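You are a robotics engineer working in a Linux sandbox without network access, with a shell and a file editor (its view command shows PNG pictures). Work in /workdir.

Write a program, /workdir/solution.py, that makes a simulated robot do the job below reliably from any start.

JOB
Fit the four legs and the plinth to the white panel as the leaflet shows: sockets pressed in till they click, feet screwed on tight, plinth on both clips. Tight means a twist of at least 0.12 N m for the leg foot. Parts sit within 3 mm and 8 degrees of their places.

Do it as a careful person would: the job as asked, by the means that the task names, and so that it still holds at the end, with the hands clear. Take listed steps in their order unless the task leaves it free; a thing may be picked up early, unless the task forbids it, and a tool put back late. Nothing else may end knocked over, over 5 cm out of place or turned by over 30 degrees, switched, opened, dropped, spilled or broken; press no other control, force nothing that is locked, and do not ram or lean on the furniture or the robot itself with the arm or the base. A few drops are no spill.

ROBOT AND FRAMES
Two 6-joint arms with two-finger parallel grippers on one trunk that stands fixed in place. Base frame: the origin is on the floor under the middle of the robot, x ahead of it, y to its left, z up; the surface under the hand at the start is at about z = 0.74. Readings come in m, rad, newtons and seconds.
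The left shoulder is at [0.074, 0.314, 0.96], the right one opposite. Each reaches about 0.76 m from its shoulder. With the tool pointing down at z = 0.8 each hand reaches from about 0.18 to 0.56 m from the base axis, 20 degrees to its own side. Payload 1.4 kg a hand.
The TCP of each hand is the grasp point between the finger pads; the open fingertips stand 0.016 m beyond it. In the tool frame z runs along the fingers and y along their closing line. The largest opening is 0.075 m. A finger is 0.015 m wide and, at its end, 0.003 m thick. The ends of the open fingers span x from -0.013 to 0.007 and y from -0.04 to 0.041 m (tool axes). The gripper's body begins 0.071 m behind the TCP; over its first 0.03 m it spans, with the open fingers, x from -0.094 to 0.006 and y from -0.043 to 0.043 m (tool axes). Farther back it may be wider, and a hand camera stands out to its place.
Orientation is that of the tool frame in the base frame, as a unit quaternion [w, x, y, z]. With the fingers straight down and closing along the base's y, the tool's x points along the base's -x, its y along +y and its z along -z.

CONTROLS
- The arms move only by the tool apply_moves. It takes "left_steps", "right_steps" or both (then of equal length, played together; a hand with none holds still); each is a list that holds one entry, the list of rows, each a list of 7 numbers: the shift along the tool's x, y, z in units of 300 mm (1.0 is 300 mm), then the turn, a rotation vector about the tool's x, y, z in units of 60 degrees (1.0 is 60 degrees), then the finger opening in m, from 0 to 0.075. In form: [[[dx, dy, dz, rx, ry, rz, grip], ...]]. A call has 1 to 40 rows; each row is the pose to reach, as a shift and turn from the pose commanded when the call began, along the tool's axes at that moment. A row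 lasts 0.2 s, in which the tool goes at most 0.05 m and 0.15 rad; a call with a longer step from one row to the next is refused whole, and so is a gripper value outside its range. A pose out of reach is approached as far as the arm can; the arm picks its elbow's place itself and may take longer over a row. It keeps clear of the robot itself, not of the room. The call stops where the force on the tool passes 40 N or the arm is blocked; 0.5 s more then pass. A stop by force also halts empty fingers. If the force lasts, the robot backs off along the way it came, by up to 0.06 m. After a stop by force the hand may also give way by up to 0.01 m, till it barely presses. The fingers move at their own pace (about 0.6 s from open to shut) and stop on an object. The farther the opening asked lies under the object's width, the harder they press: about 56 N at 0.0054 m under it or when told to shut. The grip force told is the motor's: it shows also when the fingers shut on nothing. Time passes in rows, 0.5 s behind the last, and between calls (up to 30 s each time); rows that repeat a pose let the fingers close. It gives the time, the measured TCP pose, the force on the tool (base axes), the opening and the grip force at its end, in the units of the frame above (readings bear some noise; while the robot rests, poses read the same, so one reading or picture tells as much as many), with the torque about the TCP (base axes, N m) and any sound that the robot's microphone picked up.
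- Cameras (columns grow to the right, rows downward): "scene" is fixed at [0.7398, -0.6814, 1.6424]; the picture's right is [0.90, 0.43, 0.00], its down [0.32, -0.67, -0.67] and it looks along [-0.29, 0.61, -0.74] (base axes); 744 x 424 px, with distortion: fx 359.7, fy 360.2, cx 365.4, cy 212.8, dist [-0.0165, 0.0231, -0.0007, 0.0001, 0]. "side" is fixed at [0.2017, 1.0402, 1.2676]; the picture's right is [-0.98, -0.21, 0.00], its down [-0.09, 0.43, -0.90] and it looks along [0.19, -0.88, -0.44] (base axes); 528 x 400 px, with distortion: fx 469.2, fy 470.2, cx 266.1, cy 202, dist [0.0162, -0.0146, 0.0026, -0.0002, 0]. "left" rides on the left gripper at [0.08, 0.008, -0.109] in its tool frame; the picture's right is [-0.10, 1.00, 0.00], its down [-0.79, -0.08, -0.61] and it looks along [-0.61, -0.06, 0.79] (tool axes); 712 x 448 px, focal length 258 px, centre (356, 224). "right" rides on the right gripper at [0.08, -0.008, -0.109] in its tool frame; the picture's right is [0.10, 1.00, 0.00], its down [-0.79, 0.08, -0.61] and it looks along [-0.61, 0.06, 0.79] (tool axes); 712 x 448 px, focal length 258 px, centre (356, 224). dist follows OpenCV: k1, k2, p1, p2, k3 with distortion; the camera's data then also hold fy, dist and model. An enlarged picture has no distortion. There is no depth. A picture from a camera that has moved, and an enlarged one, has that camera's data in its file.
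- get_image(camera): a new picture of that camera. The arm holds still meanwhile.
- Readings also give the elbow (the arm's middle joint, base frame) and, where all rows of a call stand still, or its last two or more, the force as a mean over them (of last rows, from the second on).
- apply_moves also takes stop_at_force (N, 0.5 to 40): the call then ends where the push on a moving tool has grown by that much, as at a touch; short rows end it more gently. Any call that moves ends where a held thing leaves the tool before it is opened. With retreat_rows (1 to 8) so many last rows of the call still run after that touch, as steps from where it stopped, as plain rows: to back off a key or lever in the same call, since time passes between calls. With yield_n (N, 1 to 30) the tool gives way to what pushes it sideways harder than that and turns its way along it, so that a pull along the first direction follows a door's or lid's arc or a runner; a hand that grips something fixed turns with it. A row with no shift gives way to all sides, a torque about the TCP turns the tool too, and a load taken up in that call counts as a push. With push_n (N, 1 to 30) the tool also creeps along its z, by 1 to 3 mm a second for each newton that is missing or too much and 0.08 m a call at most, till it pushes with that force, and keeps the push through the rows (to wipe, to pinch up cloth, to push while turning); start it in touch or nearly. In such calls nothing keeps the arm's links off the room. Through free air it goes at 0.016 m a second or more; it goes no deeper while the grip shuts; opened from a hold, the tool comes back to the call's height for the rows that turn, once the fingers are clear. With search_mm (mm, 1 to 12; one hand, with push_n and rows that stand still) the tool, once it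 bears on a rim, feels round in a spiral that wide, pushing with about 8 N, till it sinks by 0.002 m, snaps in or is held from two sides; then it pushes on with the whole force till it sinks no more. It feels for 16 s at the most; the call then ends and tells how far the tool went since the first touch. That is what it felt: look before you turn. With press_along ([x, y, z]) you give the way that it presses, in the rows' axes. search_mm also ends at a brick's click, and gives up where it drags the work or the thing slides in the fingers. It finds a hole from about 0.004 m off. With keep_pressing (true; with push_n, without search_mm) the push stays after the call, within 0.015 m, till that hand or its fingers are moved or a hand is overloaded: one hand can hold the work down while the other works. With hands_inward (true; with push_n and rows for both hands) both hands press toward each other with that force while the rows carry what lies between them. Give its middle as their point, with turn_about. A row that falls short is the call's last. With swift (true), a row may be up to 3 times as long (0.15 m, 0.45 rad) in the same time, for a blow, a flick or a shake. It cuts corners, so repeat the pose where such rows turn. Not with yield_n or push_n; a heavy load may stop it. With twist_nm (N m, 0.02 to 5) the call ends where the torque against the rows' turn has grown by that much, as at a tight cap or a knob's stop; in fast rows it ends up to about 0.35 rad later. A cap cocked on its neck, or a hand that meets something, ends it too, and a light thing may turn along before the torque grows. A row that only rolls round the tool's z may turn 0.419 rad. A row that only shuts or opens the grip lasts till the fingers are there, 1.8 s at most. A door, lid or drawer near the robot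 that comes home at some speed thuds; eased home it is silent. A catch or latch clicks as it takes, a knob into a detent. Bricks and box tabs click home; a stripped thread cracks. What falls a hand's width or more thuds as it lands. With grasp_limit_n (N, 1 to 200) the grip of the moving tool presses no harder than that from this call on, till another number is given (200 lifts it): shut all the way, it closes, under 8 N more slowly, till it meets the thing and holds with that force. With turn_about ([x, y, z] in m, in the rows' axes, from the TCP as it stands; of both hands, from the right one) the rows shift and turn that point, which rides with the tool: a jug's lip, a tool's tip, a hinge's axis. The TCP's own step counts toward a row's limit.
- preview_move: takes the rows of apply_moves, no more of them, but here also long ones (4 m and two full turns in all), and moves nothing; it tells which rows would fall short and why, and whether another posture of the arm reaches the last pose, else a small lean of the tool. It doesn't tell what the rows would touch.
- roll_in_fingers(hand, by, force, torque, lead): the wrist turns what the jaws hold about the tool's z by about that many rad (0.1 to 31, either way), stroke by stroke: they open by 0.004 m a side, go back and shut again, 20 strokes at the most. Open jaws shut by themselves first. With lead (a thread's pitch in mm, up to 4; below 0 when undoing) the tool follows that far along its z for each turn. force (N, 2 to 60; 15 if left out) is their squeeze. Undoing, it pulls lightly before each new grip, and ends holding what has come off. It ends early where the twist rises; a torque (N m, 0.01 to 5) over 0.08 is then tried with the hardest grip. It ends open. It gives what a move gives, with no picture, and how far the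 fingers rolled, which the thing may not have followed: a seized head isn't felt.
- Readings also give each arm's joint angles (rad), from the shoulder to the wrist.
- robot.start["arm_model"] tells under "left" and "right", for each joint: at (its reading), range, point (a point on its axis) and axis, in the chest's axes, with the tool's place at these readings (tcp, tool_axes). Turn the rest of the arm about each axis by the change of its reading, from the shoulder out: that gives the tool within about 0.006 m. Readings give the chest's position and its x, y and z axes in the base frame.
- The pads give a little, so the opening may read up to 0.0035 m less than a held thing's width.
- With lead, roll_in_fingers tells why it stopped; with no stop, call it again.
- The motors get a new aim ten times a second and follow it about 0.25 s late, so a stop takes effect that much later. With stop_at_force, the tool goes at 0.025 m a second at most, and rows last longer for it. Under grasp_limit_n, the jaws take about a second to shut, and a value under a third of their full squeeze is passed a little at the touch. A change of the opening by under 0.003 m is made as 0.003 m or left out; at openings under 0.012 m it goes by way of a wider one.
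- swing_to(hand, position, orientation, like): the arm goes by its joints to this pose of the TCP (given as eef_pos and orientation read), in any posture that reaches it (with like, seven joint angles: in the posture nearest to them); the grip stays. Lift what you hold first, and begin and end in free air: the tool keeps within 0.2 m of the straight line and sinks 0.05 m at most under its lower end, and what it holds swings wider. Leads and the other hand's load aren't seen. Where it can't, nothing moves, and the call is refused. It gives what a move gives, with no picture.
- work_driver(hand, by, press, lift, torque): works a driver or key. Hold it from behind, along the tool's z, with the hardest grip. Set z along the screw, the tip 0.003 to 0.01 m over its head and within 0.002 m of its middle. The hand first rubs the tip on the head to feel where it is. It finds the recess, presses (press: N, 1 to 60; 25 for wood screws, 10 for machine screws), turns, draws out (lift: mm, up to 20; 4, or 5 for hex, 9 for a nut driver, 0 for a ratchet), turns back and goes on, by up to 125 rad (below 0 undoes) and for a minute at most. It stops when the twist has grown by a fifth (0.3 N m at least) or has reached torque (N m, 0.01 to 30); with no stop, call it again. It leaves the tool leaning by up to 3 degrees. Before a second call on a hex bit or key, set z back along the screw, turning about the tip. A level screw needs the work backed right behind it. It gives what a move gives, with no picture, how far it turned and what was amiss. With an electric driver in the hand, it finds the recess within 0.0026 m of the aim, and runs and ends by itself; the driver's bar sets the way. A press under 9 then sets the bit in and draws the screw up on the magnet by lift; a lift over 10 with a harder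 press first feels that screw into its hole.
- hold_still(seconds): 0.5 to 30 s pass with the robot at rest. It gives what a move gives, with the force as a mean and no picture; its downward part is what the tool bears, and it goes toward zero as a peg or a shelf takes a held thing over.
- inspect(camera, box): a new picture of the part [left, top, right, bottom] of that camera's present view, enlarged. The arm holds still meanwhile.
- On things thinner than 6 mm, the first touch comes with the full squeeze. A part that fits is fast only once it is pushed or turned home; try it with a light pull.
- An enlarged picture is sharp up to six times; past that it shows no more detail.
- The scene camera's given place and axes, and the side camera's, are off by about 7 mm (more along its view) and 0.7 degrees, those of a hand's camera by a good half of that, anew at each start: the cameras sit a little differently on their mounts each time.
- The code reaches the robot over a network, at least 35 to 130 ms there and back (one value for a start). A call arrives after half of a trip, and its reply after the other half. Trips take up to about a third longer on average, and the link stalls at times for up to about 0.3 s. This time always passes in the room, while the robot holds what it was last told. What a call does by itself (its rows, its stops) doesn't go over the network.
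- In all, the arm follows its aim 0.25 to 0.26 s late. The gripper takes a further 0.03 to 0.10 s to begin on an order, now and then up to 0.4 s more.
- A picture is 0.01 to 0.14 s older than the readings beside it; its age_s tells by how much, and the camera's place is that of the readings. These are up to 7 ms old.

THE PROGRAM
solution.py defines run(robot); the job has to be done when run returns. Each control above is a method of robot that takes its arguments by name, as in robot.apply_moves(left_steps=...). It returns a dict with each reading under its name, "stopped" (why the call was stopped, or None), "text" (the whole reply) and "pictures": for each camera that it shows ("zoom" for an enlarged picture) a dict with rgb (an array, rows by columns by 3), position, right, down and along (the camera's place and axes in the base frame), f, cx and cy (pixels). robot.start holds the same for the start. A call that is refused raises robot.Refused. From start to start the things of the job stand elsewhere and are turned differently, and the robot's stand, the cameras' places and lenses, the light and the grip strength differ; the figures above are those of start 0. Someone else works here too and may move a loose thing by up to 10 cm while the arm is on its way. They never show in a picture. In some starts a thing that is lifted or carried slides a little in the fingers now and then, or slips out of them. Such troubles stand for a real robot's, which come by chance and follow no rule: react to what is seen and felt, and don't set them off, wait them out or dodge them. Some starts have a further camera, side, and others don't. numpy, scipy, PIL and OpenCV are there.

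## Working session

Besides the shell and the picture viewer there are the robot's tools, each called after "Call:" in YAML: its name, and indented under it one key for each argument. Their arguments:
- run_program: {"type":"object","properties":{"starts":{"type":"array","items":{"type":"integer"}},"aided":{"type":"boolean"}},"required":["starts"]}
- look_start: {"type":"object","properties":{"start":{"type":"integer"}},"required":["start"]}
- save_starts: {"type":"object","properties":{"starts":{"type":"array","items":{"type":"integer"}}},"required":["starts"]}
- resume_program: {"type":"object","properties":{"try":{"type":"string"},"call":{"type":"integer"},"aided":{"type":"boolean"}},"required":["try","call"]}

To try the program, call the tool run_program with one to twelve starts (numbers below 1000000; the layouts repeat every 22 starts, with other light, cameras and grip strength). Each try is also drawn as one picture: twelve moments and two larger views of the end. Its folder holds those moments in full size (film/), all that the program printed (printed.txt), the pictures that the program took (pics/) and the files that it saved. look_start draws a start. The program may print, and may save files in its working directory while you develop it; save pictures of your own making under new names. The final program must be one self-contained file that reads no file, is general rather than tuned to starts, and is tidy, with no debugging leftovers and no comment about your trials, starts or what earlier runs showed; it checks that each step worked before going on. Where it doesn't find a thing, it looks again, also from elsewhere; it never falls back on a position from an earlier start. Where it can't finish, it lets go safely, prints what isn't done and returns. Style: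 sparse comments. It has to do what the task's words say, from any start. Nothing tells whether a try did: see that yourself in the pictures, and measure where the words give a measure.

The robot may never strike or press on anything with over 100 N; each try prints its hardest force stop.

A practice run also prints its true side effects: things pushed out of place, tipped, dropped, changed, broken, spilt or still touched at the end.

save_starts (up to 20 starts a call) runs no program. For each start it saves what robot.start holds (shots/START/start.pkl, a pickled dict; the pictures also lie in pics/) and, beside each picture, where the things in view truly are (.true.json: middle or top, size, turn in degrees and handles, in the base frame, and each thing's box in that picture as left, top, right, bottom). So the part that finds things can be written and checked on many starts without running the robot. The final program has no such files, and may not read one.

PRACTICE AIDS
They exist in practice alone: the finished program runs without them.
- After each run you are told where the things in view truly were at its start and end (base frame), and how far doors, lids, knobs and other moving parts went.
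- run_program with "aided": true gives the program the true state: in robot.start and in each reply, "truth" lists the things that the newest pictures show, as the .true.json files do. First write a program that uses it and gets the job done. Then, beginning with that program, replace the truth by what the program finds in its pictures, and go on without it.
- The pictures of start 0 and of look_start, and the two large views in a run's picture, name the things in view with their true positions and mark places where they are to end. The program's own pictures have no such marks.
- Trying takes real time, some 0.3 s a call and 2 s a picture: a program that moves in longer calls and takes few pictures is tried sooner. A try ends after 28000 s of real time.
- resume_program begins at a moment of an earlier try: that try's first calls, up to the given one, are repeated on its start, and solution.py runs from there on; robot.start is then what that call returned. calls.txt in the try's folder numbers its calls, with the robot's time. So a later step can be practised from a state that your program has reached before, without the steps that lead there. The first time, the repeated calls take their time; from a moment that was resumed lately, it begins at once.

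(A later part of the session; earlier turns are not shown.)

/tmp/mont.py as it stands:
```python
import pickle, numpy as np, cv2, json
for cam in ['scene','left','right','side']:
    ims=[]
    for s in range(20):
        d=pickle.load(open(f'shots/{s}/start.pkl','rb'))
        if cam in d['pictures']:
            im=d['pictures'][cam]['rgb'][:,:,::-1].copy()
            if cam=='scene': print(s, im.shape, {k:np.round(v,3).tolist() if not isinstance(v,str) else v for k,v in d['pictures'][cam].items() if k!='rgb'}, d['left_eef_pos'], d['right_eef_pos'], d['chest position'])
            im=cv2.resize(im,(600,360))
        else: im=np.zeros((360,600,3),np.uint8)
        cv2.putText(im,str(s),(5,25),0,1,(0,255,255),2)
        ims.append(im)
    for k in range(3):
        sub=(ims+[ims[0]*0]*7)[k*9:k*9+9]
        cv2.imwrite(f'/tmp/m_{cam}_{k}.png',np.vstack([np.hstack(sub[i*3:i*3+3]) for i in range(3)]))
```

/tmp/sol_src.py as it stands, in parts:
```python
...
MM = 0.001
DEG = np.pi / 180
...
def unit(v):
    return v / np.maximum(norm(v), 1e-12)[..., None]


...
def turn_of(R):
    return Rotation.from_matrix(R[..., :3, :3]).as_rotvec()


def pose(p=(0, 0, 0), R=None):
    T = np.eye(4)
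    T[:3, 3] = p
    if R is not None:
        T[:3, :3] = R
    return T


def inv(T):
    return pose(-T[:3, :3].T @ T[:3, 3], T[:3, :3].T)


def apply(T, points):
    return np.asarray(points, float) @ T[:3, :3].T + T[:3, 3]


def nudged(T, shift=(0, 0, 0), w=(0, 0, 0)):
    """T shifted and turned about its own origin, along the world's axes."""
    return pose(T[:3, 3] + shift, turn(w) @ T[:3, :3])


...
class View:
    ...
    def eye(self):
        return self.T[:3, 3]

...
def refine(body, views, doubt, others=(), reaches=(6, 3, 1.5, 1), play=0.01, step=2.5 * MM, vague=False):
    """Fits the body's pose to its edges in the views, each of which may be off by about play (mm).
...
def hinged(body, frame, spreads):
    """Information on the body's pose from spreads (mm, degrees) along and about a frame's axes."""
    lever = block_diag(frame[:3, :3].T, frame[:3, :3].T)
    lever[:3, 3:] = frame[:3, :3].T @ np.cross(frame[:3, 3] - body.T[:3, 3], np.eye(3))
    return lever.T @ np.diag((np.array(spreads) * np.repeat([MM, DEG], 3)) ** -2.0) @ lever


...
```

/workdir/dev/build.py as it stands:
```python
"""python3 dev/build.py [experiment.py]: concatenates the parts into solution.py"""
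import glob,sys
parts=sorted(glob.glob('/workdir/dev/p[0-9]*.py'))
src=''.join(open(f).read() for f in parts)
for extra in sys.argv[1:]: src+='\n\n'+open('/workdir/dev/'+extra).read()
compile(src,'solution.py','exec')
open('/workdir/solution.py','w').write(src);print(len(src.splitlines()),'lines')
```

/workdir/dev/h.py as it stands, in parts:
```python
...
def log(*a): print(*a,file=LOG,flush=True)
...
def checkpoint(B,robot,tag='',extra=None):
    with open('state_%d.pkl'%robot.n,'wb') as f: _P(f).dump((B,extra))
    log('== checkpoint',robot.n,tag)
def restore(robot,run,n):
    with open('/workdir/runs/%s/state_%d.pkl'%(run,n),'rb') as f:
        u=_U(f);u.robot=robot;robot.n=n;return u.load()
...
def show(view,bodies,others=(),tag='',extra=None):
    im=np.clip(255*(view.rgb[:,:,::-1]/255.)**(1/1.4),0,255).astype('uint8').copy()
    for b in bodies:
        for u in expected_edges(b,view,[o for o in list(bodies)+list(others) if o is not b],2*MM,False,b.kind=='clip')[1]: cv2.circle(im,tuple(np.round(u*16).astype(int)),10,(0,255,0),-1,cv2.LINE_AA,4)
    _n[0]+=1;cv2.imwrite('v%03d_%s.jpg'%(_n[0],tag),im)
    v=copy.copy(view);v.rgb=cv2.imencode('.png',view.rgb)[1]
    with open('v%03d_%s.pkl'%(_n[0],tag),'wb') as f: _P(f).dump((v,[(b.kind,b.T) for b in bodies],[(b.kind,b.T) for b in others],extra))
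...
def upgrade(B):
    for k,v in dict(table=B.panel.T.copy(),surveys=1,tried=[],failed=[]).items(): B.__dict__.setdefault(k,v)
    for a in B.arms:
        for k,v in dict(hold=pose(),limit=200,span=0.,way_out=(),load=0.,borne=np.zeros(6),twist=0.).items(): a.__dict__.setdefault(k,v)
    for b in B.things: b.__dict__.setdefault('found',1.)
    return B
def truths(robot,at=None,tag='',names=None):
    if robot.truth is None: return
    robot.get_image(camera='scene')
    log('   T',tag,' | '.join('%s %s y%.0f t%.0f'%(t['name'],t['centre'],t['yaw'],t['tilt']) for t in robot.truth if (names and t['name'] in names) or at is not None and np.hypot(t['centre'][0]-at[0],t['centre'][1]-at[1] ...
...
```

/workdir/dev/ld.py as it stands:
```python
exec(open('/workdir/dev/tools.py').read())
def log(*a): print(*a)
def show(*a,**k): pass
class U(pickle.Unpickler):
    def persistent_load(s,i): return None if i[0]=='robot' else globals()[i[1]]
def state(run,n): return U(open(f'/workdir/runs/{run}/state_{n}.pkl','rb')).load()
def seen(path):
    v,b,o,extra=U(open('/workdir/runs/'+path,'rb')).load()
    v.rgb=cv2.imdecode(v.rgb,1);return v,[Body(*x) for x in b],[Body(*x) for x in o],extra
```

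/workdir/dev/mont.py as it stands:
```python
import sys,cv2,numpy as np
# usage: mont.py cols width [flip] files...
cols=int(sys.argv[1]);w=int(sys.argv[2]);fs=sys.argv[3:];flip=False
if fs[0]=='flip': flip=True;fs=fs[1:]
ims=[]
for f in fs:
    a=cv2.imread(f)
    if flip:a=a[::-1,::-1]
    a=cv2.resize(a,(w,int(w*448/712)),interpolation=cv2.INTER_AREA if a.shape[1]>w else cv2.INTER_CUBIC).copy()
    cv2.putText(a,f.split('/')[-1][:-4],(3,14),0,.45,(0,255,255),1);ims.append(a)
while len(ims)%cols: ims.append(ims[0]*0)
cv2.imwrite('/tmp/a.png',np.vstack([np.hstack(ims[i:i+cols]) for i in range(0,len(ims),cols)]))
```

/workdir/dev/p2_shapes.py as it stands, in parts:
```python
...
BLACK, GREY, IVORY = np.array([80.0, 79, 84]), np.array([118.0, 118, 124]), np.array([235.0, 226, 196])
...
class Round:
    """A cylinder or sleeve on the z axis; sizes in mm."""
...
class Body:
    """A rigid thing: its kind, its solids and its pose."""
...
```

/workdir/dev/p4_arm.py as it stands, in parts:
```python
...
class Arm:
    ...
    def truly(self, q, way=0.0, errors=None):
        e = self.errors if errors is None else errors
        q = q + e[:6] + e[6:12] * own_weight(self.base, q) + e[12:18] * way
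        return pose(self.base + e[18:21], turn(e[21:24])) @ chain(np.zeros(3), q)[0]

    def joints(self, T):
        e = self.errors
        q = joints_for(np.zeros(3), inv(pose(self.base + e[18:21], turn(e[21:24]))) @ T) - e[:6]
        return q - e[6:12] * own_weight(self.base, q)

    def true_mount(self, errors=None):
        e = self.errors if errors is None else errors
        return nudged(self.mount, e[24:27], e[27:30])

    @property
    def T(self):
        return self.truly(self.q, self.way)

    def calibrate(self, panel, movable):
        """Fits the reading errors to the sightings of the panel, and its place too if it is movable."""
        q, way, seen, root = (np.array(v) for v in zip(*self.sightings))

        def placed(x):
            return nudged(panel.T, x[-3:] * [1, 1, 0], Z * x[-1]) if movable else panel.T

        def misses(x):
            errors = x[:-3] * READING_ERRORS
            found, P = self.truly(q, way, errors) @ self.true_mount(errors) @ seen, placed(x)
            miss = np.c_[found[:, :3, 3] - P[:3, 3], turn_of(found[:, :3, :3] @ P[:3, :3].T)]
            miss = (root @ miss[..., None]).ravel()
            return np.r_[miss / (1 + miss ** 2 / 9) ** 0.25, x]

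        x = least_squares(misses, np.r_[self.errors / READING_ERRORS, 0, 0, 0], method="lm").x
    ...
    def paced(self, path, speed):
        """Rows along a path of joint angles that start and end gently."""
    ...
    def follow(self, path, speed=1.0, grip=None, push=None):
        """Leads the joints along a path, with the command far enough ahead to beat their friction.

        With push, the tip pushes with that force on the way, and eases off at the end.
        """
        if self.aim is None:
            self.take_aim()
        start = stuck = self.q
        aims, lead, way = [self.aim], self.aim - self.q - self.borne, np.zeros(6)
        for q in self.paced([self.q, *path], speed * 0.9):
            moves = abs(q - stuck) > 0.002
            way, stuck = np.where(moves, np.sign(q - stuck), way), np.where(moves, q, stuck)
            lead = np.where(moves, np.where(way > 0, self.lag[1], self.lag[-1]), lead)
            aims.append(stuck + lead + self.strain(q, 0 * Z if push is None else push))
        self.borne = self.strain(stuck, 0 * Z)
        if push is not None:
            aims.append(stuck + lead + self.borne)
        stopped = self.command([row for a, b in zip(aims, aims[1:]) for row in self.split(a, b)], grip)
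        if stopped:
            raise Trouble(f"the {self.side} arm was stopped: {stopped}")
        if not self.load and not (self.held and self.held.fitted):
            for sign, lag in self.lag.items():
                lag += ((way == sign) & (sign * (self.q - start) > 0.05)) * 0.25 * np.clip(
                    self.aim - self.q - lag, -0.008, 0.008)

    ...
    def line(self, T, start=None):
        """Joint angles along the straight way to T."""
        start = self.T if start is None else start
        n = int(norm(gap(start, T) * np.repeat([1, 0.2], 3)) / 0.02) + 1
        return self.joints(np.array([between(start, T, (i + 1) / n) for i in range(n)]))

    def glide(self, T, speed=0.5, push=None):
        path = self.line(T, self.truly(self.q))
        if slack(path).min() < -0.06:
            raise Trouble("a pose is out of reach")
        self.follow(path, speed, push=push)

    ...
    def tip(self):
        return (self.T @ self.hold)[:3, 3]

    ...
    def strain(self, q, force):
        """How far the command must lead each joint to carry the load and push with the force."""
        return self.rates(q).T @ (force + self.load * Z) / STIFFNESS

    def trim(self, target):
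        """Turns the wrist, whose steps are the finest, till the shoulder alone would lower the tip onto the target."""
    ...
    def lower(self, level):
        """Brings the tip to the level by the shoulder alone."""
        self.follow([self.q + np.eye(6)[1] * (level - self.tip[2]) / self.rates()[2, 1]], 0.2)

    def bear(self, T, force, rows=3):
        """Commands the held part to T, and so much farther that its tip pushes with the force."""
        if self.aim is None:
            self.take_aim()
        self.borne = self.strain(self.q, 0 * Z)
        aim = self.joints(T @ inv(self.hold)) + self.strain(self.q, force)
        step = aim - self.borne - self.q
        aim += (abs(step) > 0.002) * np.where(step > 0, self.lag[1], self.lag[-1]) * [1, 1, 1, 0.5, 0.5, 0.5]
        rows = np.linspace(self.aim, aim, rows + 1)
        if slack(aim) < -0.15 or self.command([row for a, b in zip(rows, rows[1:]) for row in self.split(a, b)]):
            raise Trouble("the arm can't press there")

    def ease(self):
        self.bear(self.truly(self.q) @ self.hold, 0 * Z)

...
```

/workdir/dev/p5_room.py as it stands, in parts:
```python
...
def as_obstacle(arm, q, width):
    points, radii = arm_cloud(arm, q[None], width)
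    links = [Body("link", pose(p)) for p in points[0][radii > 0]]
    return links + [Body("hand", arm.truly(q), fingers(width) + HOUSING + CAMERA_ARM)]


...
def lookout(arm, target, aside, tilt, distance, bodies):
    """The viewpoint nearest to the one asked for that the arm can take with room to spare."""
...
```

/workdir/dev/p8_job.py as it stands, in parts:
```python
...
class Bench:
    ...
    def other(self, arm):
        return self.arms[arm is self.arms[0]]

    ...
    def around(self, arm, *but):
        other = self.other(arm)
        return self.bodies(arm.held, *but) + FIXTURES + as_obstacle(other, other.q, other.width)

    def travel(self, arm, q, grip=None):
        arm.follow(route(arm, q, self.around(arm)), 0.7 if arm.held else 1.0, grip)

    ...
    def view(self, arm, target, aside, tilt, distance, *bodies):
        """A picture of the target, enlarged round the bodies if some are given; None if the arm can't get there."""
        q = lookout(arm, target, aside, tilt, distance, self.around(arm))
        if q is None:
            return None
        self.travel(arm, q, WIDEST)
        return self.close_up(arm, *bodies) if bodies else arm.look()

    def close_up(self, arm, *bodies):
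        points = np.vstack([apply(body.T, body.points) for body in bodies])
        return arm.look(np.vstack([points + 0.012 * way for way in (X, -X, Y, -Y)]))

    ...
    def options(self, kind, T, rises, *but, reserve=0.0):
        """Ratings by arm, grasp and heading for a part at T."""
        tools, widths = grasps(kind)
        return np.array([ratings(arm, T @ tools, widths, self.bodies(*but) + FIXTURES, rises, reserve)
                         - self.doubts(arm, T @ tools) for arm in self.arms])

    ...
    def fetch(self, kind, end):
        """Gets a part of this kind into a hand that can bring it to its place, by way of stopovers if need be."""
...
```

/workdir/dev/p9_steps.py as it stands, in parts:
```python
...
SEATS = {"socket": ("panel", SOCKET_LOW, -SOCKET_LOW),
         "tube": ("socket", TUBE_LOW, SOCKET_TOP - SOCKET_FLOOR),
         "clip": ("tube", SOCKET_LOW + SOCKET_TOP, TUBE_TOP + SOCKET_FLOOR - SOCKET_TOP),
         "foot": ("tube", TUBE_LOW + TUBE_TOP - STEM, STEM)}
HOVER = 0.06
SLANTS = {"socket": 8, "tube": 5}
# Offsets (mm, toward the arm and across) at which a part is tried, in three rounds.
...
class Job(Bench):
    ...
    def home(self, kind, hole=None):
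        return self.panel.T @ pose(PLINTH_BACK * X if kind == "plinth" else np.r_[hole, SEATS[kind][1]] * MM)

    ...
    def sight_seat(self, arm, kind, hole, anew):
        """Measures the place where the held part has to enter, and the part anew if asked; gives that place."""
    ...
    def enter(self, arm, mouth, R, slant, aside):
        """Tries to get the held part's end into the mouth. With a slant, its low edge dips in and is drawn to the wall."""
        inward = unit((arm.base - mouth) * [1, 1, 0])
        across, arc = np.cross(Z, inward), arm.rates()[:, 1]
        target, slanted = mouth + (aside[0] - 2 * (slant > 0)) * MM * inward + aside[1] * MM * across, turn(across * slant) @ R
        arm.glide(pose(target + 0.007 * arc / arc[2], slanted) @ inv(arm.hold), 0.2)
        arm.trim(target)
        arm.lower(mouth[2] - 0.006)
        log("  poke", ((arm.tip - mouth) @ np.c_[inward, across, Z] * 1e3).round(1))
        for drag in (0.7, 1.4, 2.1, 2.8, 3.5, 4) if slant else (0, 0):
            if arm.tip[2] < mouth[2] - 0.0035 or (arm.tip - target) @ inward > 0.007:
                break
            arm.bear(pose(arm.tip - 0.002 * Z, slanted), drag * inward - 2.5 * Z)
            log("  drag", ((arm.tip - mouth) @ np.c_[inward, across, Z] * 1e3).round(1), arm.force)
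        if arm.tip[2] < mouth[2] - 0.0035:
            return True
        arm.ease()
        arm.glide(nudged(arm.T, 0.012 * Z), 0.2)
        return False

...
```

Call:
resume_program:
  try: "026_start3"
  call: 382
  aided: true

```text
start 3: the program ran to its end; ended at 703 s after 151 calls; force stops 0; side effects: lg clip1 is still touched; picture: runs/032_start3/film.png
truly, at the start (base frame, m): leg tube middle [0.367, 0.498, 0.803], turned 76.0 degrees; leg tube middle [0.538, 0.553, 0.803], turned -91.0 degrees; leg tube middle [0.558, 0.332, 0.803], turned 159.0 degrees; leg tube middle [0.435, 0.505, 0.803], turned -42.0 degrees; plinth clip middle [0.622, 0.422, 0.748], turned 1.0 degrees; plinth clip middle [0.537, 0.405, 0.748], turned -128.0 degrees; plinth board middle [0.495, -0.309, 0.82], turned 175.0 degrees; leg socket middle [0.293, 0.571, 0.76], turned 16.0 degrees; leg socket middle [0.299, 0.324, 0.761], turned 38.0 degrees; leg socket middle [0.444, 0.414, 0.767], turned -90.0 degrees; leg socket middle [0.3, 0.408, 0.761], turned 172.0 degrees; leg foot middle [0.338, -0.126, 0.762], turned -115.0 degrees; leg foot middle [0.547, -0.414, 0.762], turned -106.0 degrees; leg foot middle [0.337, -0.213, 0.762], turned -71.0 degrees; leg foot middle [0.636, -0.115, 0.762], turned -154.0 degrees; end unit floor middle [0.46, 0.1, 0.749], turned -90.0 degrees
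truly, at the end (base frame, m): leg tube middle [0.525, 0.2, 0.825], turned 37.0 degrees; leg tube middle [0.366, 0.199, 0.825], turned -142.0 degrees; leg tube middle [0.365, 0.0, 0.825], turned 119.0 degrees; leg tube middle [0.525, 0.0, 0.825], turned -106.0 degrees; plinth clip middle [0.622, 0.422, 0.748], turned 1.0 degrees; plinth clip middle [0.535, 0.005, 0.908], turned -90.0 degrees; plinth board middle [0.495, -0.309, 0.82], turned 175.0 degrees; leg socket middle [0.525, -0.001, 0.767], turned -66.0 degrees; leg socket middle [0.365, 0.0, 0.768], turned -63.0 degrees; leg socket middle [0.525, 0.199, 0.767], turned -119.0 degrees; leg socket middle [0.365, 0.2, 0.767], turned 151.0 degrees; leg foot middle [0.338, -0.126, 0.762], turned -115.0 degrees; leg foot middle [0.547, -0.414, 0.762], turned -106.0 degrees; leg foot middle [0.337, -0.213, 0.762], turned -71.0 degrees; leg foot middle [0.636, -0.115, 0.762], turned -154.0 degrees; end unit floor middle [0.46, 0.1, 0.749], turned -90.0 degrees
st recent call last):
  File "solution.py", line 1844, in run
    try: run2(Logged(robot))
         ~~~~^^^^^^^^^^^^^^^
  File "solution.py", line 1864, in run2
    log('##### clip',hole);B.fit_clip(hole);truths(robot,B.home('clip',hole)[:3,3]);checkpoint(B,robot,'clip')
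                           ~~~~~~~~~~^^^^^^
  File "solution.py", line 1691, in fit_clip
    arm, home = self.begin("clip", hole)
                ~~~~~~~~~~^^^^^^^^^^^^^^
  File "solution.py", line 1652, in begin
    return self.insert(kind, hole, span)
           ~~~~~~~~~~~^^^^^^^^^^^^^^^^^^
  File "solution.py", line 1636, in insert
    raise Trouble(f"the {kind} doesn't go in")
<run_path>.Trouble: the clip doesn't go in

.7 7.3]
  drag [-6.2 -1.2  0.3] [-0.8 -1.3  4.9]
trim [0.101  0.6889] 2.583775862542659
trim [ 0.8576 -0.4711] 2.5863379659685215
trim [ 0.7988 -0.5899] 2.2917824220298755
trim [-0.8225 -1.1927] 3.500836425454179
trim [-0.1608  0.4892] 2.0444945727096098
  poke [ 1.1 -2.4  1.6]
  drag [-0.5 -4.5  0.6] [5.8 4.3 6.8]
  drag [-0.4 -5.6  0.2] [-8.3 -7.   2. ]
trim [ 0.0984 -0.4579] 10.083970032283007
  poke [-3.1 -2.1  1.2]
  drag [-3.1 -5.5  0.8] [5.3 3.5 6.9]
  drag [-2.6 -5.8  0.2] [3.3 2.4 7.6]
```

```bash
cd /workdir/runs/032_start3; grep -v '^trim' log.txt | cut -c1-130 | head -50; ls *.jpg; python3 ../../dev/mont.py 3 640 v00[1-9]*.jpg
```

```text
##### clip (65, -100)
plan clip value 1.59 left [0.5382 0.408  0.7463] lean 1 tilt 0 [0.3573 0.1017 0.758 ]
relook clip 0.98 133 [-0.4 -0.3  2.2 -5.   0.2  0.1]
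grasp miss [-0.2 -1.1 -1.5 -0.3  5.2 -4.6] width 0.0407 0.042
hold 0.77 181 [ 1.7  0.6 -2.6 -8.9  3.6 -0.5]
hold 0.75 176 [  1.9   0.6  -2.8 -11.4   6.   -0.8]
hold 0.77 181 [ 0.   0.  -0.   0.3 -0.   1.4]
hold 0.77 181 [ 0.   0.  -0.   0.4 -0.   1.5]
set down [-1.1243  3.3977 -0.1472]
relook clip 0.74 104 [ 0.  -0.   0.3 -9.9 -6.7  1.5]
plan clip value 2.75 right [0.363  0.1051 0.7662] lean 0 tilt 35 None
relook clip 0.86 124 [ 0.6 -1.4 -0.2  3.9 -0.6 -8.3]
grasp miss [-0.5  0.3  0.8  0.8 -2.   0.2] width 0.0407 0.042
hold 0.67 125 [ 0.4 -1.  -0.4 -0.5 -0.2 10.9]
hold 0.51 94 [ 1.6 -0.7 -3.   9.5 -3.4 40.5]
hold 0.50 97 [  0.4  -0.   -1.3  -1.5 -11.7  -7.3]
hold 0.52 100 [  0.3  -0.1  -1.3  -7.9 -17.4 -19. ]
seat tube 0.75 134 [  3.4  -0.2  -0.8   7.5 -10.2   0. ]
seat tube 0.69 89 [-0.5 -0.5 -0.3  0.9 -5.  -0. ]
  poke [-1.7 -0.5  0. ]
  drag [-1.8 -3.8 -0.3] [2.9 1.7 7. ]
  drag [-1.7 -4.2 -0.5] [4.3 1.4 7.1]
  poke [0.5 0.4 0.4]
  drag [-1.8 -2.5 -0.8] [0.8 1.8 6.3]
  drag [-2.  -4.6 -0.7] [-1.9 -1.9  4. ]
  poke [-2.8 -0.5  0.1]
  drag [-3.3 -2.8 -0.2] [0.8 0.6 6.7]
  drag [-3.2 -3.5 -0.2] [3.9 0.7 7.6]
hold 0.49 97 [-0.1 -0.  -0.  -3.9 -4.5 -8.8]
hold 0.52 103 [ -0.1   0.1   0.1 -16.5  -5.2 -18. ]
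seat tube 0.85 150 [  0.6   3.5  -0.6 -13.8  25.2   0.1]
seat tube 0.75 99 [ -1.5  -0.9   0.1   7.6 -14.1   0. ]
  poke [-2.1  0.3  0.7]
  drag [-2.5  0.  -0. ] [-2.  -0.7  6.4]
  drag [-2.4 -1.2  0.1] [ 1.4 -0.1  5.6]
  poke [-2.2  2.3  0.6]
  drag [-2.3 -0.5  0.2] [-0.7 -0.4  5.2]
  drag [-2.7 -1.   0.4] [2.1 0.9 5.9]
  poke [-1.  -1.8  1. ]
  drag [-1.7 -1.9 -0. ] [3.  3.3 6.4]
  drag [-1.7 -1.8  0.1] [1.1 0.1 6.2]
hold 0.48 94 [ 0.1  0.  -0.  -1.9  1.7  6.4]
hold 0.49 96 [ 0.1  0.1 -0.  -7.7  3.5  1.4]
seat tube 0.81 141 [  3.3  -1.3  -0.7 -11.2  20.5  -0.1]
seat tube 0.78 100 [ -1.4  -0.8   0.4   6.6 -12.2   0. ]
  poke [ 2.1 -0.3  1.3]
  drag [ 0.5 -3.1  0.6] [0.7 0.  4.5]
  drag [ 0.3 -4.4  0.4] [ 0.2 -0.3  4.9]
  poke [-4.2 -0.4  1.2]
  drag [-5.5 -3.2  0.6] [7.2 4.  7.5]
v001_relook.jpg
v002_hold.jpg
v003_hold.jpg
v004_relook.jpg
v005_relook.jpg
v006_hold.jpg
v007_hold.jpg
v008_seat.jpg
v009_seat.jpg
v010_hold.jpg
v011_seat.jpg
v012_seat.jpg
v013_hold.jpg
v014_seat.jpg
v015_seat.jpg
```

View /tmp/a.png

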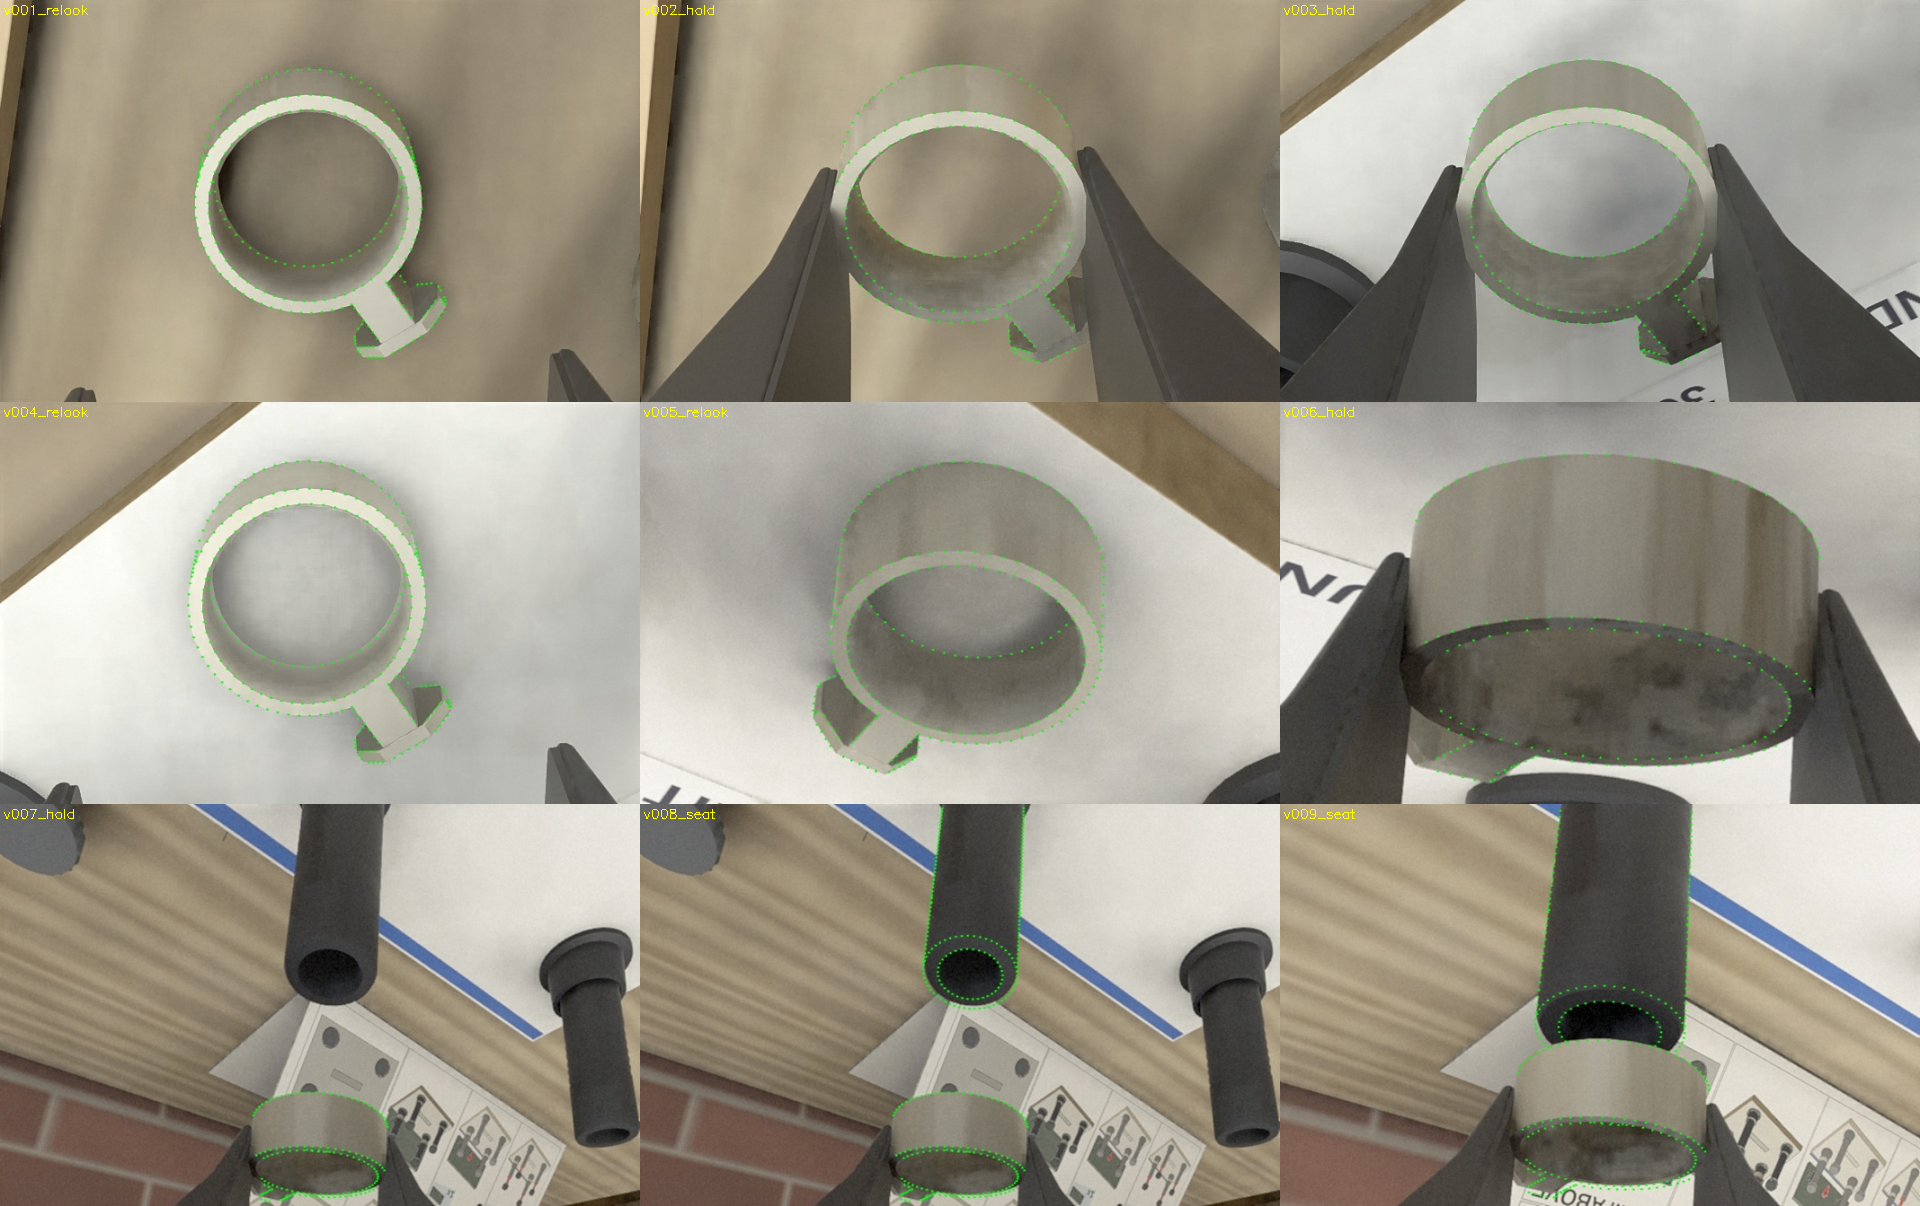

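```bash
cd /workdir/dev; cat > e10.py <<'E'
def run2(robot):
    B=upgrade(restore(robot,'026_start3',382)[0]);kind,hole='clip',(65,-100)
    slide = SEATS[kind][2] * MM
    rises = (slide / 2, slide + 0.01, slide + HOVER)
    end = B.options(kind, B.home(kind, hole), rises, reserve=0.3)
    arm = B.fetch(kind, end.max(2));home=B.home(kind,hole)
    B.travel(arm, arm.joints(nudged(home, (slide + HOVER) * Z) @ inv(arm.hold)))
    mouth, R = B.sight_seat(arm, kind, hole, True), home[:3, :3]
    def tell(tag):
        arm.held.T=arm.T@arm.hold
        log(tag,'est clip',arm.held.middle,'ring',arm.tip,'mouth',mouth,'lean',turn_of(arm.held.T)/DEG);truths(robot,mouth)
    tell('hover')
    arm.glide(pose(mouth + 0.014 * Z, R) @ inv(arm.hold), 0.3)
    mouth = B.sight_seat(arm, kind, hole, False);tell('low')
    arm.glide(pose(mouth + 0.006 * Z, R) @ inv(arm.hold), 0.2);arm.trim(mouth);tell('trimmed')
    checkpoint(B,robot,'hover',mouth)
    o=B.other(arm);tube=B.legs[hole]['tube']
    for aside,tilt in ((0,50),(-45,50),(25,50)):
        v=B.view(o,mouth,aside,tilt,0.22,arm.held,Body('m',pose(mouth),[Round(-40,0,25,BLACK)]))
        if v is None: continue
        v.hidden+=as_obstacle(arm,arm.q,arm.width)[-1:]
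        c,t=Body('clip',arm.held.T),Body('tube',tube.T)
        f=refine(t,[v],hinged(t,pose(mouth),[5,5,.5,1,1,1]),[],(8,5,3,1.5,1,.7),step=2*MM)[0]
        c.T=nudged(c.T,apply(t.T,.126*Z)-mouth)
        g=refine(c,[v],[5,5,1,1,1,3],[t],(6,4,2,1,.7),step=1.5*MM,vague=True)[0]
        log('other',f,g,unit(mouth-v.eye),(c.T[:3,3]-apply(t.T,.126*Z))*1e3,'own',(arm.tip-mouth)*1e3);show(v,[c,t],[],'other')
E
cd ..; python3 dev/build.py h.py e10.py
```

```text
1886 lines
```

Call:
resume_program:
  try: "026_start3"
  call: 382
  aided: true

```text
start 3: the program ran to its end; ended at 577 s after 39 calls; force stops 0; side effects: lg clip1 is still touched; picture: runs/033_start3/film.png
truly, at the start (base frame, m): leg tube middle [0.367, 0.498, 0.803], turned 76.0 degrees; leg tube middle [0.538, 0.553, 0.803], turned -91.0 degrees; leg tube middle [0.558, 0.332, 0.803], turned 159.0 degrees; leg tube middle [0.435, 0.505, 0.803], turned -42.0 degrees; plinth clip middle [0.622, 0.422, 0.748], turned 1.0 degrees; plinth clip middle [0.537, 0.405, 0.748], turned -128.0 degrees; plinth board middle [0.495, -0.309, 0.82], turned 175.0 degrees; leg socket middle [0.293, 0.571, 0.76], turned 16.0 degrees; leg socket middle [0.299, 0.324, 0.761], turned 38.0 degrees; leg socket middle [0.444, 0.414, 0.767], turned -90.0 degrees; leg socket middle [0.3, 0.408, 0.761], turned 172.0 degrees; leg foot middle [0.338, -0.126, 0.762], turned -115.0 degrees; leg foot middle [0.547, -0.414, 0.762], turned -106.0 degrees; leg foot middle [0.337, -0.213, 0.762], turned -71.0 degrees; leg foot middle [0.636, -0.115, 0.762], turned -154.0 degrees; end unit floor middle [0.46, 0.1, 0.749], turned -90.0 degrees
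truly, at the end (base frame, m): leg tube middle [0.525, 0.2, 0.825], turned 37.0 degrees; leg tube middle [0.366, 0.199, 0.825], turned -142.0 degrees; leg tube middle [0.364, 0.001, 0.825], turned 119.0 degrees; leg tube middle [0.525, 0.0, 0.825], turned -103.0 degrees; plinth clip middle [0.622, 0.422, 0.748], turned 1.0 degrees; plinth clip middle [0.532, 0.0, 0.899], turned -90.0 degrees; plinth board middle [0.495, -0.309, 0.82], turned 175.0 degrees; leg socket middle [0.525, -0.001, 0.768], turned -65.0 degrees; leg socket middle [0.365, 0.0, 0.768], turned -63.0 degrees; leg socket middle [0.525, 0.199, 0.767], turned -119.0 degrees; leg socket middle [0.365, 0.2, 0.767], turned 151.0 degrees; leg foot middle [0.338, -0.126, 0.762], turned -115.0 degrees; leg foot middle [0.547, -0.414, 0.762], turned -106.0 degrees; leg foot middle [0.337, -0.213, 0.762], turned -71.0 degrees; leg foot middle [0.636, -0.115, 0.762], turned -154.0 degrees; end unit floor middle [0.46, 0.099, 0.749], turned -90.0 degrees
```

```bash
cd /workdir/runs/033_start3; grep -v '^trim' log.txt | cut -c1-250 | tail -20; python3 ../../dev/mont.py 3 640 v*other.jpg
```

```text
set down [-2.4912  1.9914 -0.1248]
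relook clip 0.75 106 [ -0.1  -1.1   0.4 -12.3 -11.   -3.1]
plan clip value 2.75 right [0.3615 0.1026 0.7662] lean 0 tilt 35 None
relook clip 0.82 118 [ 0.8 -0.6 -0.2  7.5 -0.3 -8.7]
grasp miss [ 0.3  2.2  1.5  3.3 -3.3  6.4] width 0.0407 0.042
hold 0.71 139 [ 1.6 -1.1 -0.1  6.7  2.8  8.8]
hold 0.69 133 [ 1.7 -1.1 -0.1  9.7  3.4 11.1]
hold 0.48 93 [  0.4  -0.   -1.3   0.7 -11.5   4.5]
hold 0.41 83 [ -0.8  -0.2   0.7   8.4 -55.4 -16.6]
seat tube 0.74 132 [ 3.5  0.  -0.9  7.6 -9.7  0. ]
hover est clip [ 0.5303 -0.      0.9594] ring [0.5236 0.     0.9514] mouth [0.5273 0.0013 0.8886] lean [ 0.2216 -0.5311 -0.3713]
   T  leg tube [0.525, 0.0, 0.825] y-103 t0 | plinth clip [0.529, -0.001, 0.958] y-90 t0 | leg socket [0.525, -0.001, 0.768] y-65 t0
seat tube 0.77 101 [-0.5 -0.5 -0.1  0.1 -2.2 -0. ]
low est clip [0.533  0.0014 0.9117] ring [0.5262 0.0013 0.9037] mouth [0.5268 0.0007 0.8885] lean [-0.2429  0.137   0.0737]
   T  leg tube [0.525, 0.0, 0.825] y-103 t0 | plinth clip [0.532, 0.001, 0.911] y-90 t1 | leg socket [0.525, -0.001, 0.768] y-65 t0
   T  leg tube [0.525, 0.0, 0.825] y-103 t0 | plinth clip [0.533, 0.0, 0.899] y-90 t1 | leg socket [0.525, -0.001, 0.768] y-65 t0
== checkpoint 415 hover
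other 0.5220588235294118 0.7382075471698113 [ 0.7578 -0.5    -0.4192] [-1.2914  1.7951  3.402 ] own [0.1446 0.1946 4.3638]
other 0.5869565217391305 0.781496062992126 [ 0.1832 -0.9195 -0.3477] [0.5376 1.106  2.5625] own [0.1446 0.1946 4.3638]
other 0.46938775510204084 0.74375 [ 0.9714 -0.1534 -0.1811] [ 1.1315 -0.1644  2.6208] own [0.1446 0.1946 4.3638]
```

View /tmp/a.png

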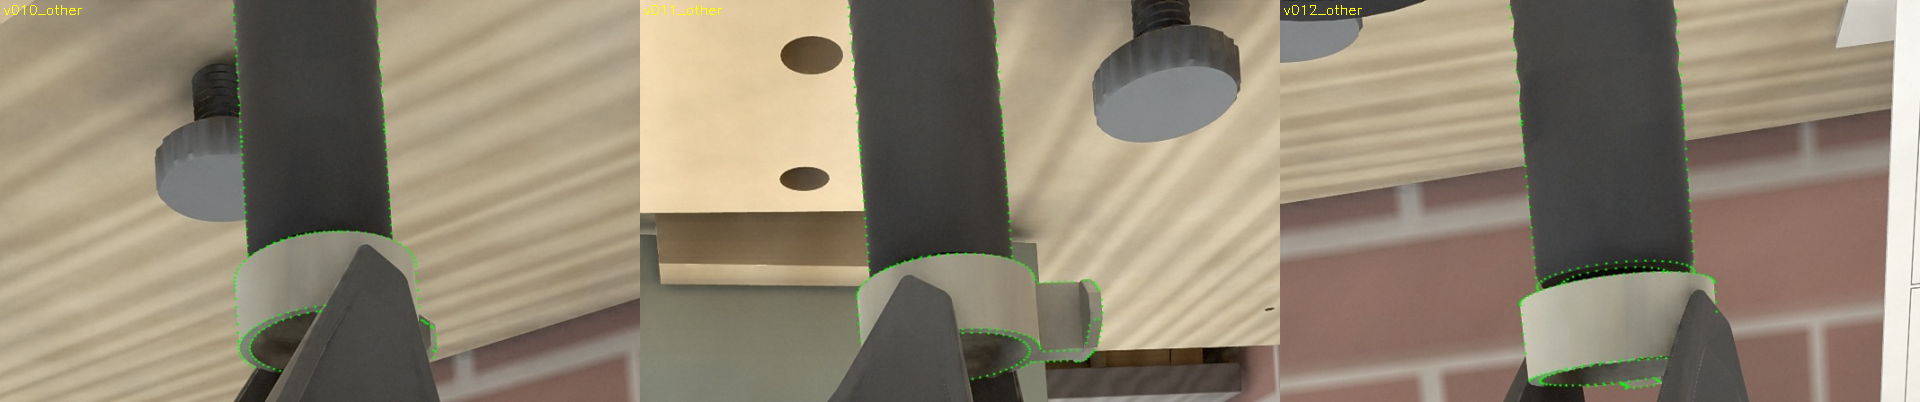

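```bash
cd /workdir/dev; cat > e11.py <<'E'
def run2(robot):
    B,mouth=restore(robot,'033_start3',415);kind,hole='clip',(65,-100);arm=B.arms[1];R=B.home(kind,hole)[:3,:3]
    o=B.other(arm);tube=B.legs[hole]['tube']
    B.travel(o,lookout(o,mouth,-10,60,0.2,B.around(o)))
    def other(tag):
        arm.held.T=arm.T@arm.hold
        v=B.close_up(o,arm.held,Body('m',pose(mouth),[Round(-30,0,25,BLACK)]));show(v,[],[],'other')
        log(tag,((arm.tip-mouth)*1e3).round(1),arm.force,(turn_of(arm.held.T)/DEG).round(1));truths(robot,mouth)
    other('hover')
    arm.trim(mouth+[-.0007,-.0002,0]);other('trim')
    arm.lower(mouth[2]-.003);other('low')
    for F in (3,6,10,15):
        arm.bear(pose(arm.tip-MM*Z,R),-F*Z);other('F%d'%F)
        if arm.tip[2]<mouth[2]-.012: break
E
cd ..; python3 dev/build.py h.py e11.py
```

```text
1874 lines
```

Call:
resume_program:
  try: "033_start3"
  call: 415
  aided: true

```text
start 3: the program ran to its end; ended at 578 s after 21 calls; force stops 0; side effects: lg clip1 is still touched; picture: runs/034_start3/film.png
truly, at the start (base frame, m): leg tube middle [0.367, 0.498, 0.803], turned 76.0 degrees; leg tube middle [0.538, 0.553, 0.803], turned -91.0 degrees; leg tube middle [0.558, 0.332, 0.803], turned 159.0 degrees; leg tube middle [0.435, 0.505, 0.803], turned -42.0 degrees; plinth clip middle [0.622, 0.422, 0.748], turned 1.0 degrees; plinth clip middle [0.537, 0.405, 0.748], turned -128.0 degrees; plinth board middle [0.495, -0.309, 0.82], turned 175.0 degrees; leg socket middle [0.293, 0.571, 0.76], turned 16.0 degrees; leg socket middle [0.299, 0.324, 0.761], turned 38.0 degrees; leg socket middle [0.444, 0.414, 0.767], turned -90.0 degrees; leg socket middle [0.3, 0.408, 0.761], turned 172.0 degrees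; leg foot middle [0.338, -0.126, 0.762], turned -115.0 degrees; leg foot middle [0.547, -0.414, 0.762], turned -106.0 degrees; leg foot middle [0.337, -0.213, 0.762], turned -71.0 degrees; leg foot middle [0.636, -0.115, 0.762], turned -154.0 degrees; end unit floor middle [0.46, 0.1, 0.749], turned -90.0 degrees
truly, at the end (base frame, m): leg tube middle [0.525, 0.2, 0.825], turned 37.0 degrees; leg tube middle [0.366, 0.199, 0.825], turned -142.0 degrees; leg tube middle [0.364, 0.001, 0.825], turned 119.0 degrees; leg tube middle [0.523, 0.002, 0.825], turned -104.0 degrees; plinth clip middle [0.622, 0.422, 0.748], turned 1.0 degrees; plinth clip middle [0.528, 0.004, 0.894], turned -90.0 degrees; plinth board middle [0.495, -0.309, 0.82], turned 175.0 degrees; leg socket middle [0.525, -0.001, 0.767], turned -65.0 degrees; leg socket middle [0.365, 0.0, 0.768], turned -63.0 degrees; leg socket middle [0.525, 0.199, 0.767], turned -119.0 degrees; leg socket middle [0.365, 0.2, 0.767], turned 151.0 degrees; leg foot middle [0.338, -0.126, 0.762], turned -115.0 degrees; leg foot middle [0.547, -0.414, 0.762], turned -106.0 degrees; leg foot middle [0.337, -0.213, 0.762], turned -71.0 degrees; leg foot middle [0.636, -0.115, 0.762], turned -154.0 degrees; end unit floor middle [0.46, 0.099, 0.749], turned -90.0 degrees
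```

```bash
cd /workdir/runs/034_start3; cat log.txt | cut -c1-250 | tail -24; python3 ../../dev/mont.py 4 480 v*other.jpg
```

```text
hover [0.1 0.2 4.4] [7.5 6.3 1.6] [-0.  -0.4 -0.4]
   T  leg tube [0.525, 0.0, 0.825] y-103 t0 | plinth clip [0.533, 0.0, 0.899] y-90 t1 | leg socket [0.525, -0.001, 0.768] y-65 t0
trim [-0.4036 -0.0992] 4.363781499028829
trim [0.1 0.2 4.4] [7.5 6.3 1.6] [-0.  -0.4 -0.4]
   T  leg tube [0.525, 0.0, 0.825] y-103 t0 | plinth clip [0.533, 0.0, 0.899] y-90 t1 | leg socket [0.525, -0.001, 0.768] y-65 t0
low [ 0.2 -0.3  2.1] [-1.5 -0.2  1.9] [-0.3 -0.2 -0.4]
   T  leg tube [0.525, 0.0, 0.825] y-103 t0 | plinth clip [0.533, 0.0, 0.898] y-90 t1 | leg socket [0.525, -0.001, 0.768] y-65 t0
F3 [-1.4  1.6 -1. ] [-7.8 -4.6  2.7] [ 0.2  0.4 -0. ]
   T  leg tube [0.525, 0.001, 0.825] y-103 t1 | plinth clip [0.532, 0.001, 0.896] y-90 t1 | leg socket [0.525, -0.001, 0.767] y-65 t0
F6 [-1.5  1.9 -1.7] [ 4.6  2.3 10.7] [ 0.2  0.4 -0. ]
   T  leg tube [0.525, 0.001, 0.825] y-103 t1 | plinth clip [0.532, 0.002, 0.895] y-90 t1 | leg socket [0.525, -0.001, 0.767] y-65 t0
F10 [-3.4  1.4 -3.2] [ 1.7  1.7 13.9] [ 0.4  1.  -0.2]
   T  leg tube [0.524, 0.001, 0.825] y-103 t2 | plinth clip [0.53, 0.002, 0.895] y-90 t1 | leg socket [0.525, -0.001, 0.767] y-65 t0
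F15 [-7.7  3.2 -6.1] [ 1.4  0.3 17.7] [ 0.9  1.5 -0.2]
   T  leg tube [0.523, 0.002, 0.825] y-104 t4 | plinth clip [0.528, 0.004, 0.894] y-90 t3 | leg socket [0.525, -0.001, 0.767] y-65 t0
```

View /tmp/a.png

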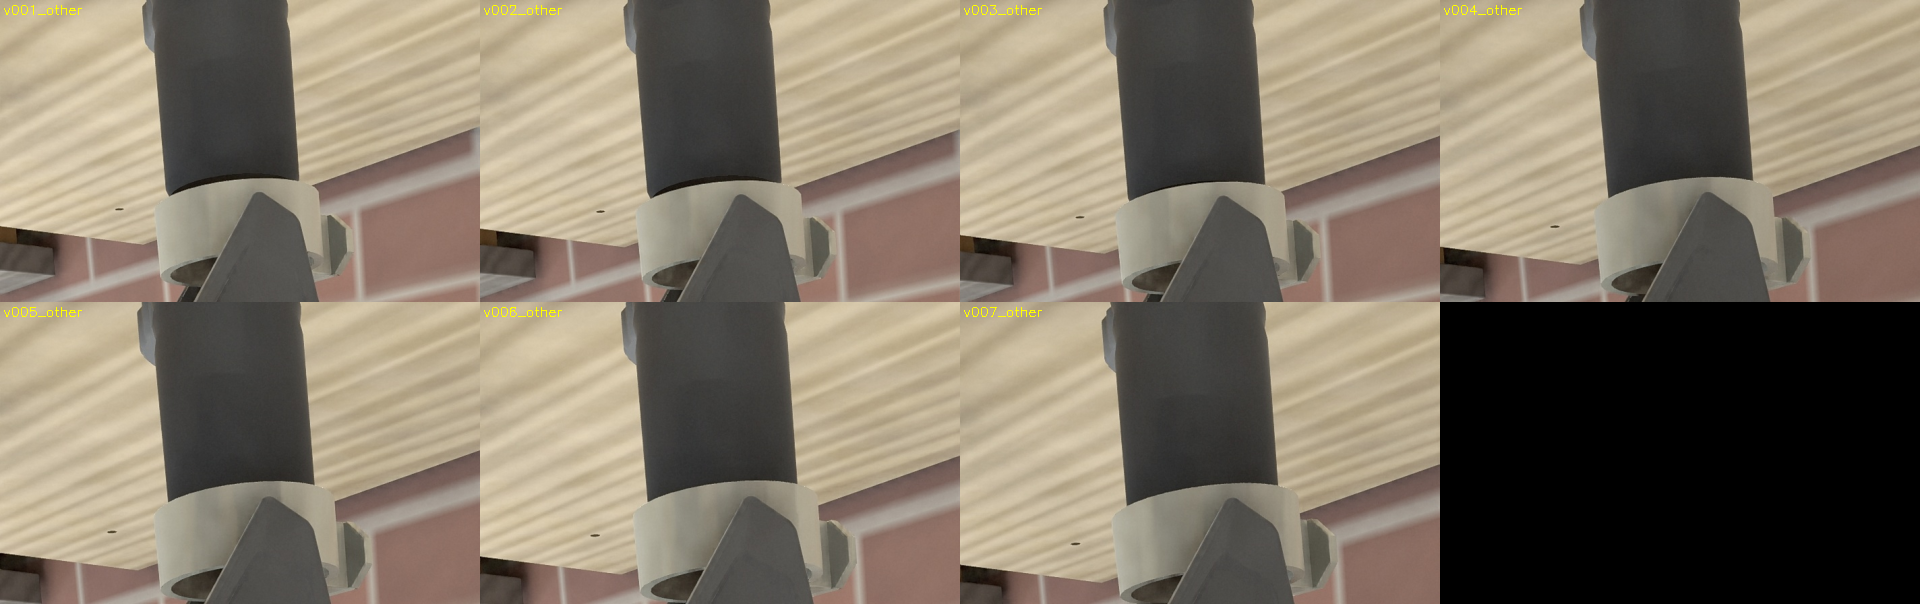

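```bash
cd /workdir/dev; python3 - <<'E'
exec(open('ld.py').read())
for r,n in (('026_start3',382),('025_start6',210)):
    B,_=state(r,n)
    for a in B.arms: print(r,a.side,(a.errors[12:18]*1e3).round(1),(a.lag[1]*1e3).round(1),(a.lag[-1]*1e3).round(1))
E
python3 - <<'E'
def sub(f,a,b):
    s=open(f).read();assert s.count(a)==1,(f,a);open(f,'w').write(s.replace(a,b))
f='/workdir/dev/p4_arm.py'
sub(f,'''        start = stuck = self.q
        aims, lead, way = [self.aim], self.aim - self.q - self.borne, np.zeros(6)
        for q in self.paced([self.q, *path], speed * 0.9):
''','''        start, stuck, way = self.q, self.links, self.way
        aims, lead = [self.aim], self.aim - self.q - self.borne
        for q in self.paced([stuck, *path], speed * 0.9):
''')
sub(f,'''            aims.append(stuck + lead + self.strain(q, 0 * Z if push is None else push))
        self.borne = self.strain(stuck, 0 * Z)
        if push is not None:
            aims.append(stuck + lead + self.borne)
''','''            aim = stuck - self.play * way + lead
            aims.append(aim + self.strain(q, 0 * Z if push is None else push))
        self.borne = self.strain(stuck, 0 * Z)
        if push is not None:
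            aims.append(aim + self.borne)
''')
sub(f,'''    @property
    def T(self):''','''    @property
    def play(self):
        return self.errors[12:18]

    @property
    def links(self):
        """The joint angles with the play of the gears added."""
        return self.q + self.play * self.way

    @property
    def T(self):''')
sub(f,"path = self.line(T, self.truly(self.q))","path = self.line(T)")
sub(f,"self.follow([self.q + np.eye(6)[1]","self.follow([self.links + np.eye(6)[1]")
sub(f,"aim = self.joints(T @ inv(self.hold)) + self.strain(self.q, force)","aim = self.joints(T @ inv(self.hold)) - self.play * self.way + self.strain(self.q, force)")
sub(f,"self.bear(self.truly(self.q) @ self.hold, 0 * Z)","self.bear(self.T @ self.hold, 0 * Z)")
f='/workdir/dev/p9_steps.py'
sub(f,'SLANTS = {"socket": 8, "tube": 5}','SLANTS = {"socket": 8, "tube": 5, "clip": -6}')
sub(f,'2 * (slant > 0))','2 * (slant != 0))')
sub(f,'''        for drag in (0.7, 1.4, 2.1, 2.8, 3.5, 4) if slant else (0, 0):
            if arm.tip[2] < mouth[2] - 0.0035 or (arm.tip - target) @ inward > 0.007:''','''        for drag in (0.7, 1.4, 2.1, 2.8, 3.5, 4) if slant else (0, 0):
            if arm.tip[2] < mouth[2] - 0.0035 or (arm.tip - target) @ inward > (0.007 if slant > 0 else 0.013):''')
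E
cat > e11.py <<'E'
def run2(robot):
    B,mouth=restore(robot,'033_start3',415);kind,hole='clip',(65,-100);arm=B.arms[1];R=B.home(kind,hole)[:3,:3]
    for aside in ((0,0),(0,2),(0,-2),(1.5,0),(-2,0),(0,0)):
        arm.glide(pose(mouth + 0.016 * Z, R) @ inv(arm.hold), 0.2)
        mouth = B.sight_seat(arm, kind, hole, False)
        ok=B.enter(arm,mouth,R,-6*DEG,aside);log('=====',aside,ok);truths(robot,mouth)
        if ok:
            arm.glide(pose(mouth - 0.014 * Z, R) @ inv(arm.hold), 0.2);log('deeper',(arm.tip-mouth)*1e3);truths(robot,mouth)
E
cd ..; python3 dev/build.py h.py e11.py
```

```text
026_start3 left [-2.1 -0.5 -0.  -0.2 -0.2 -0.7] [ 2.6 11.4 12.9  2.5  7.6  7. ] [ -4.2 -16.3  -5.9 -12.2  -7.3  -7.5]
026_start3 right [-2.4 -0.2  0.2 -0.3 -0.5 -0.4] [ 3.7 15.3  7.1  9.6  8.2  7.9] [ -6.5 -10.1 -15.5  -5.7  -7.2  -4.6]
025_start6 left [-2.  -0.5 -0.  -0.1  0.5 -0.2] [ 5.2 11.3 15.7  2.4  7.8  6.4] [ -4.1 -17.6  -5.8 -12.6  -6.7  -7.8]
025_start6 right [-2.4 -1.  -0.3  0.2 -0.6 -0.7] [ 2.5 12.6  6.3  9.4  8.1  4.6] [ -3.4 -14.6 -11.9  -9.1  -7.6  -5.8]
1878 lines
```

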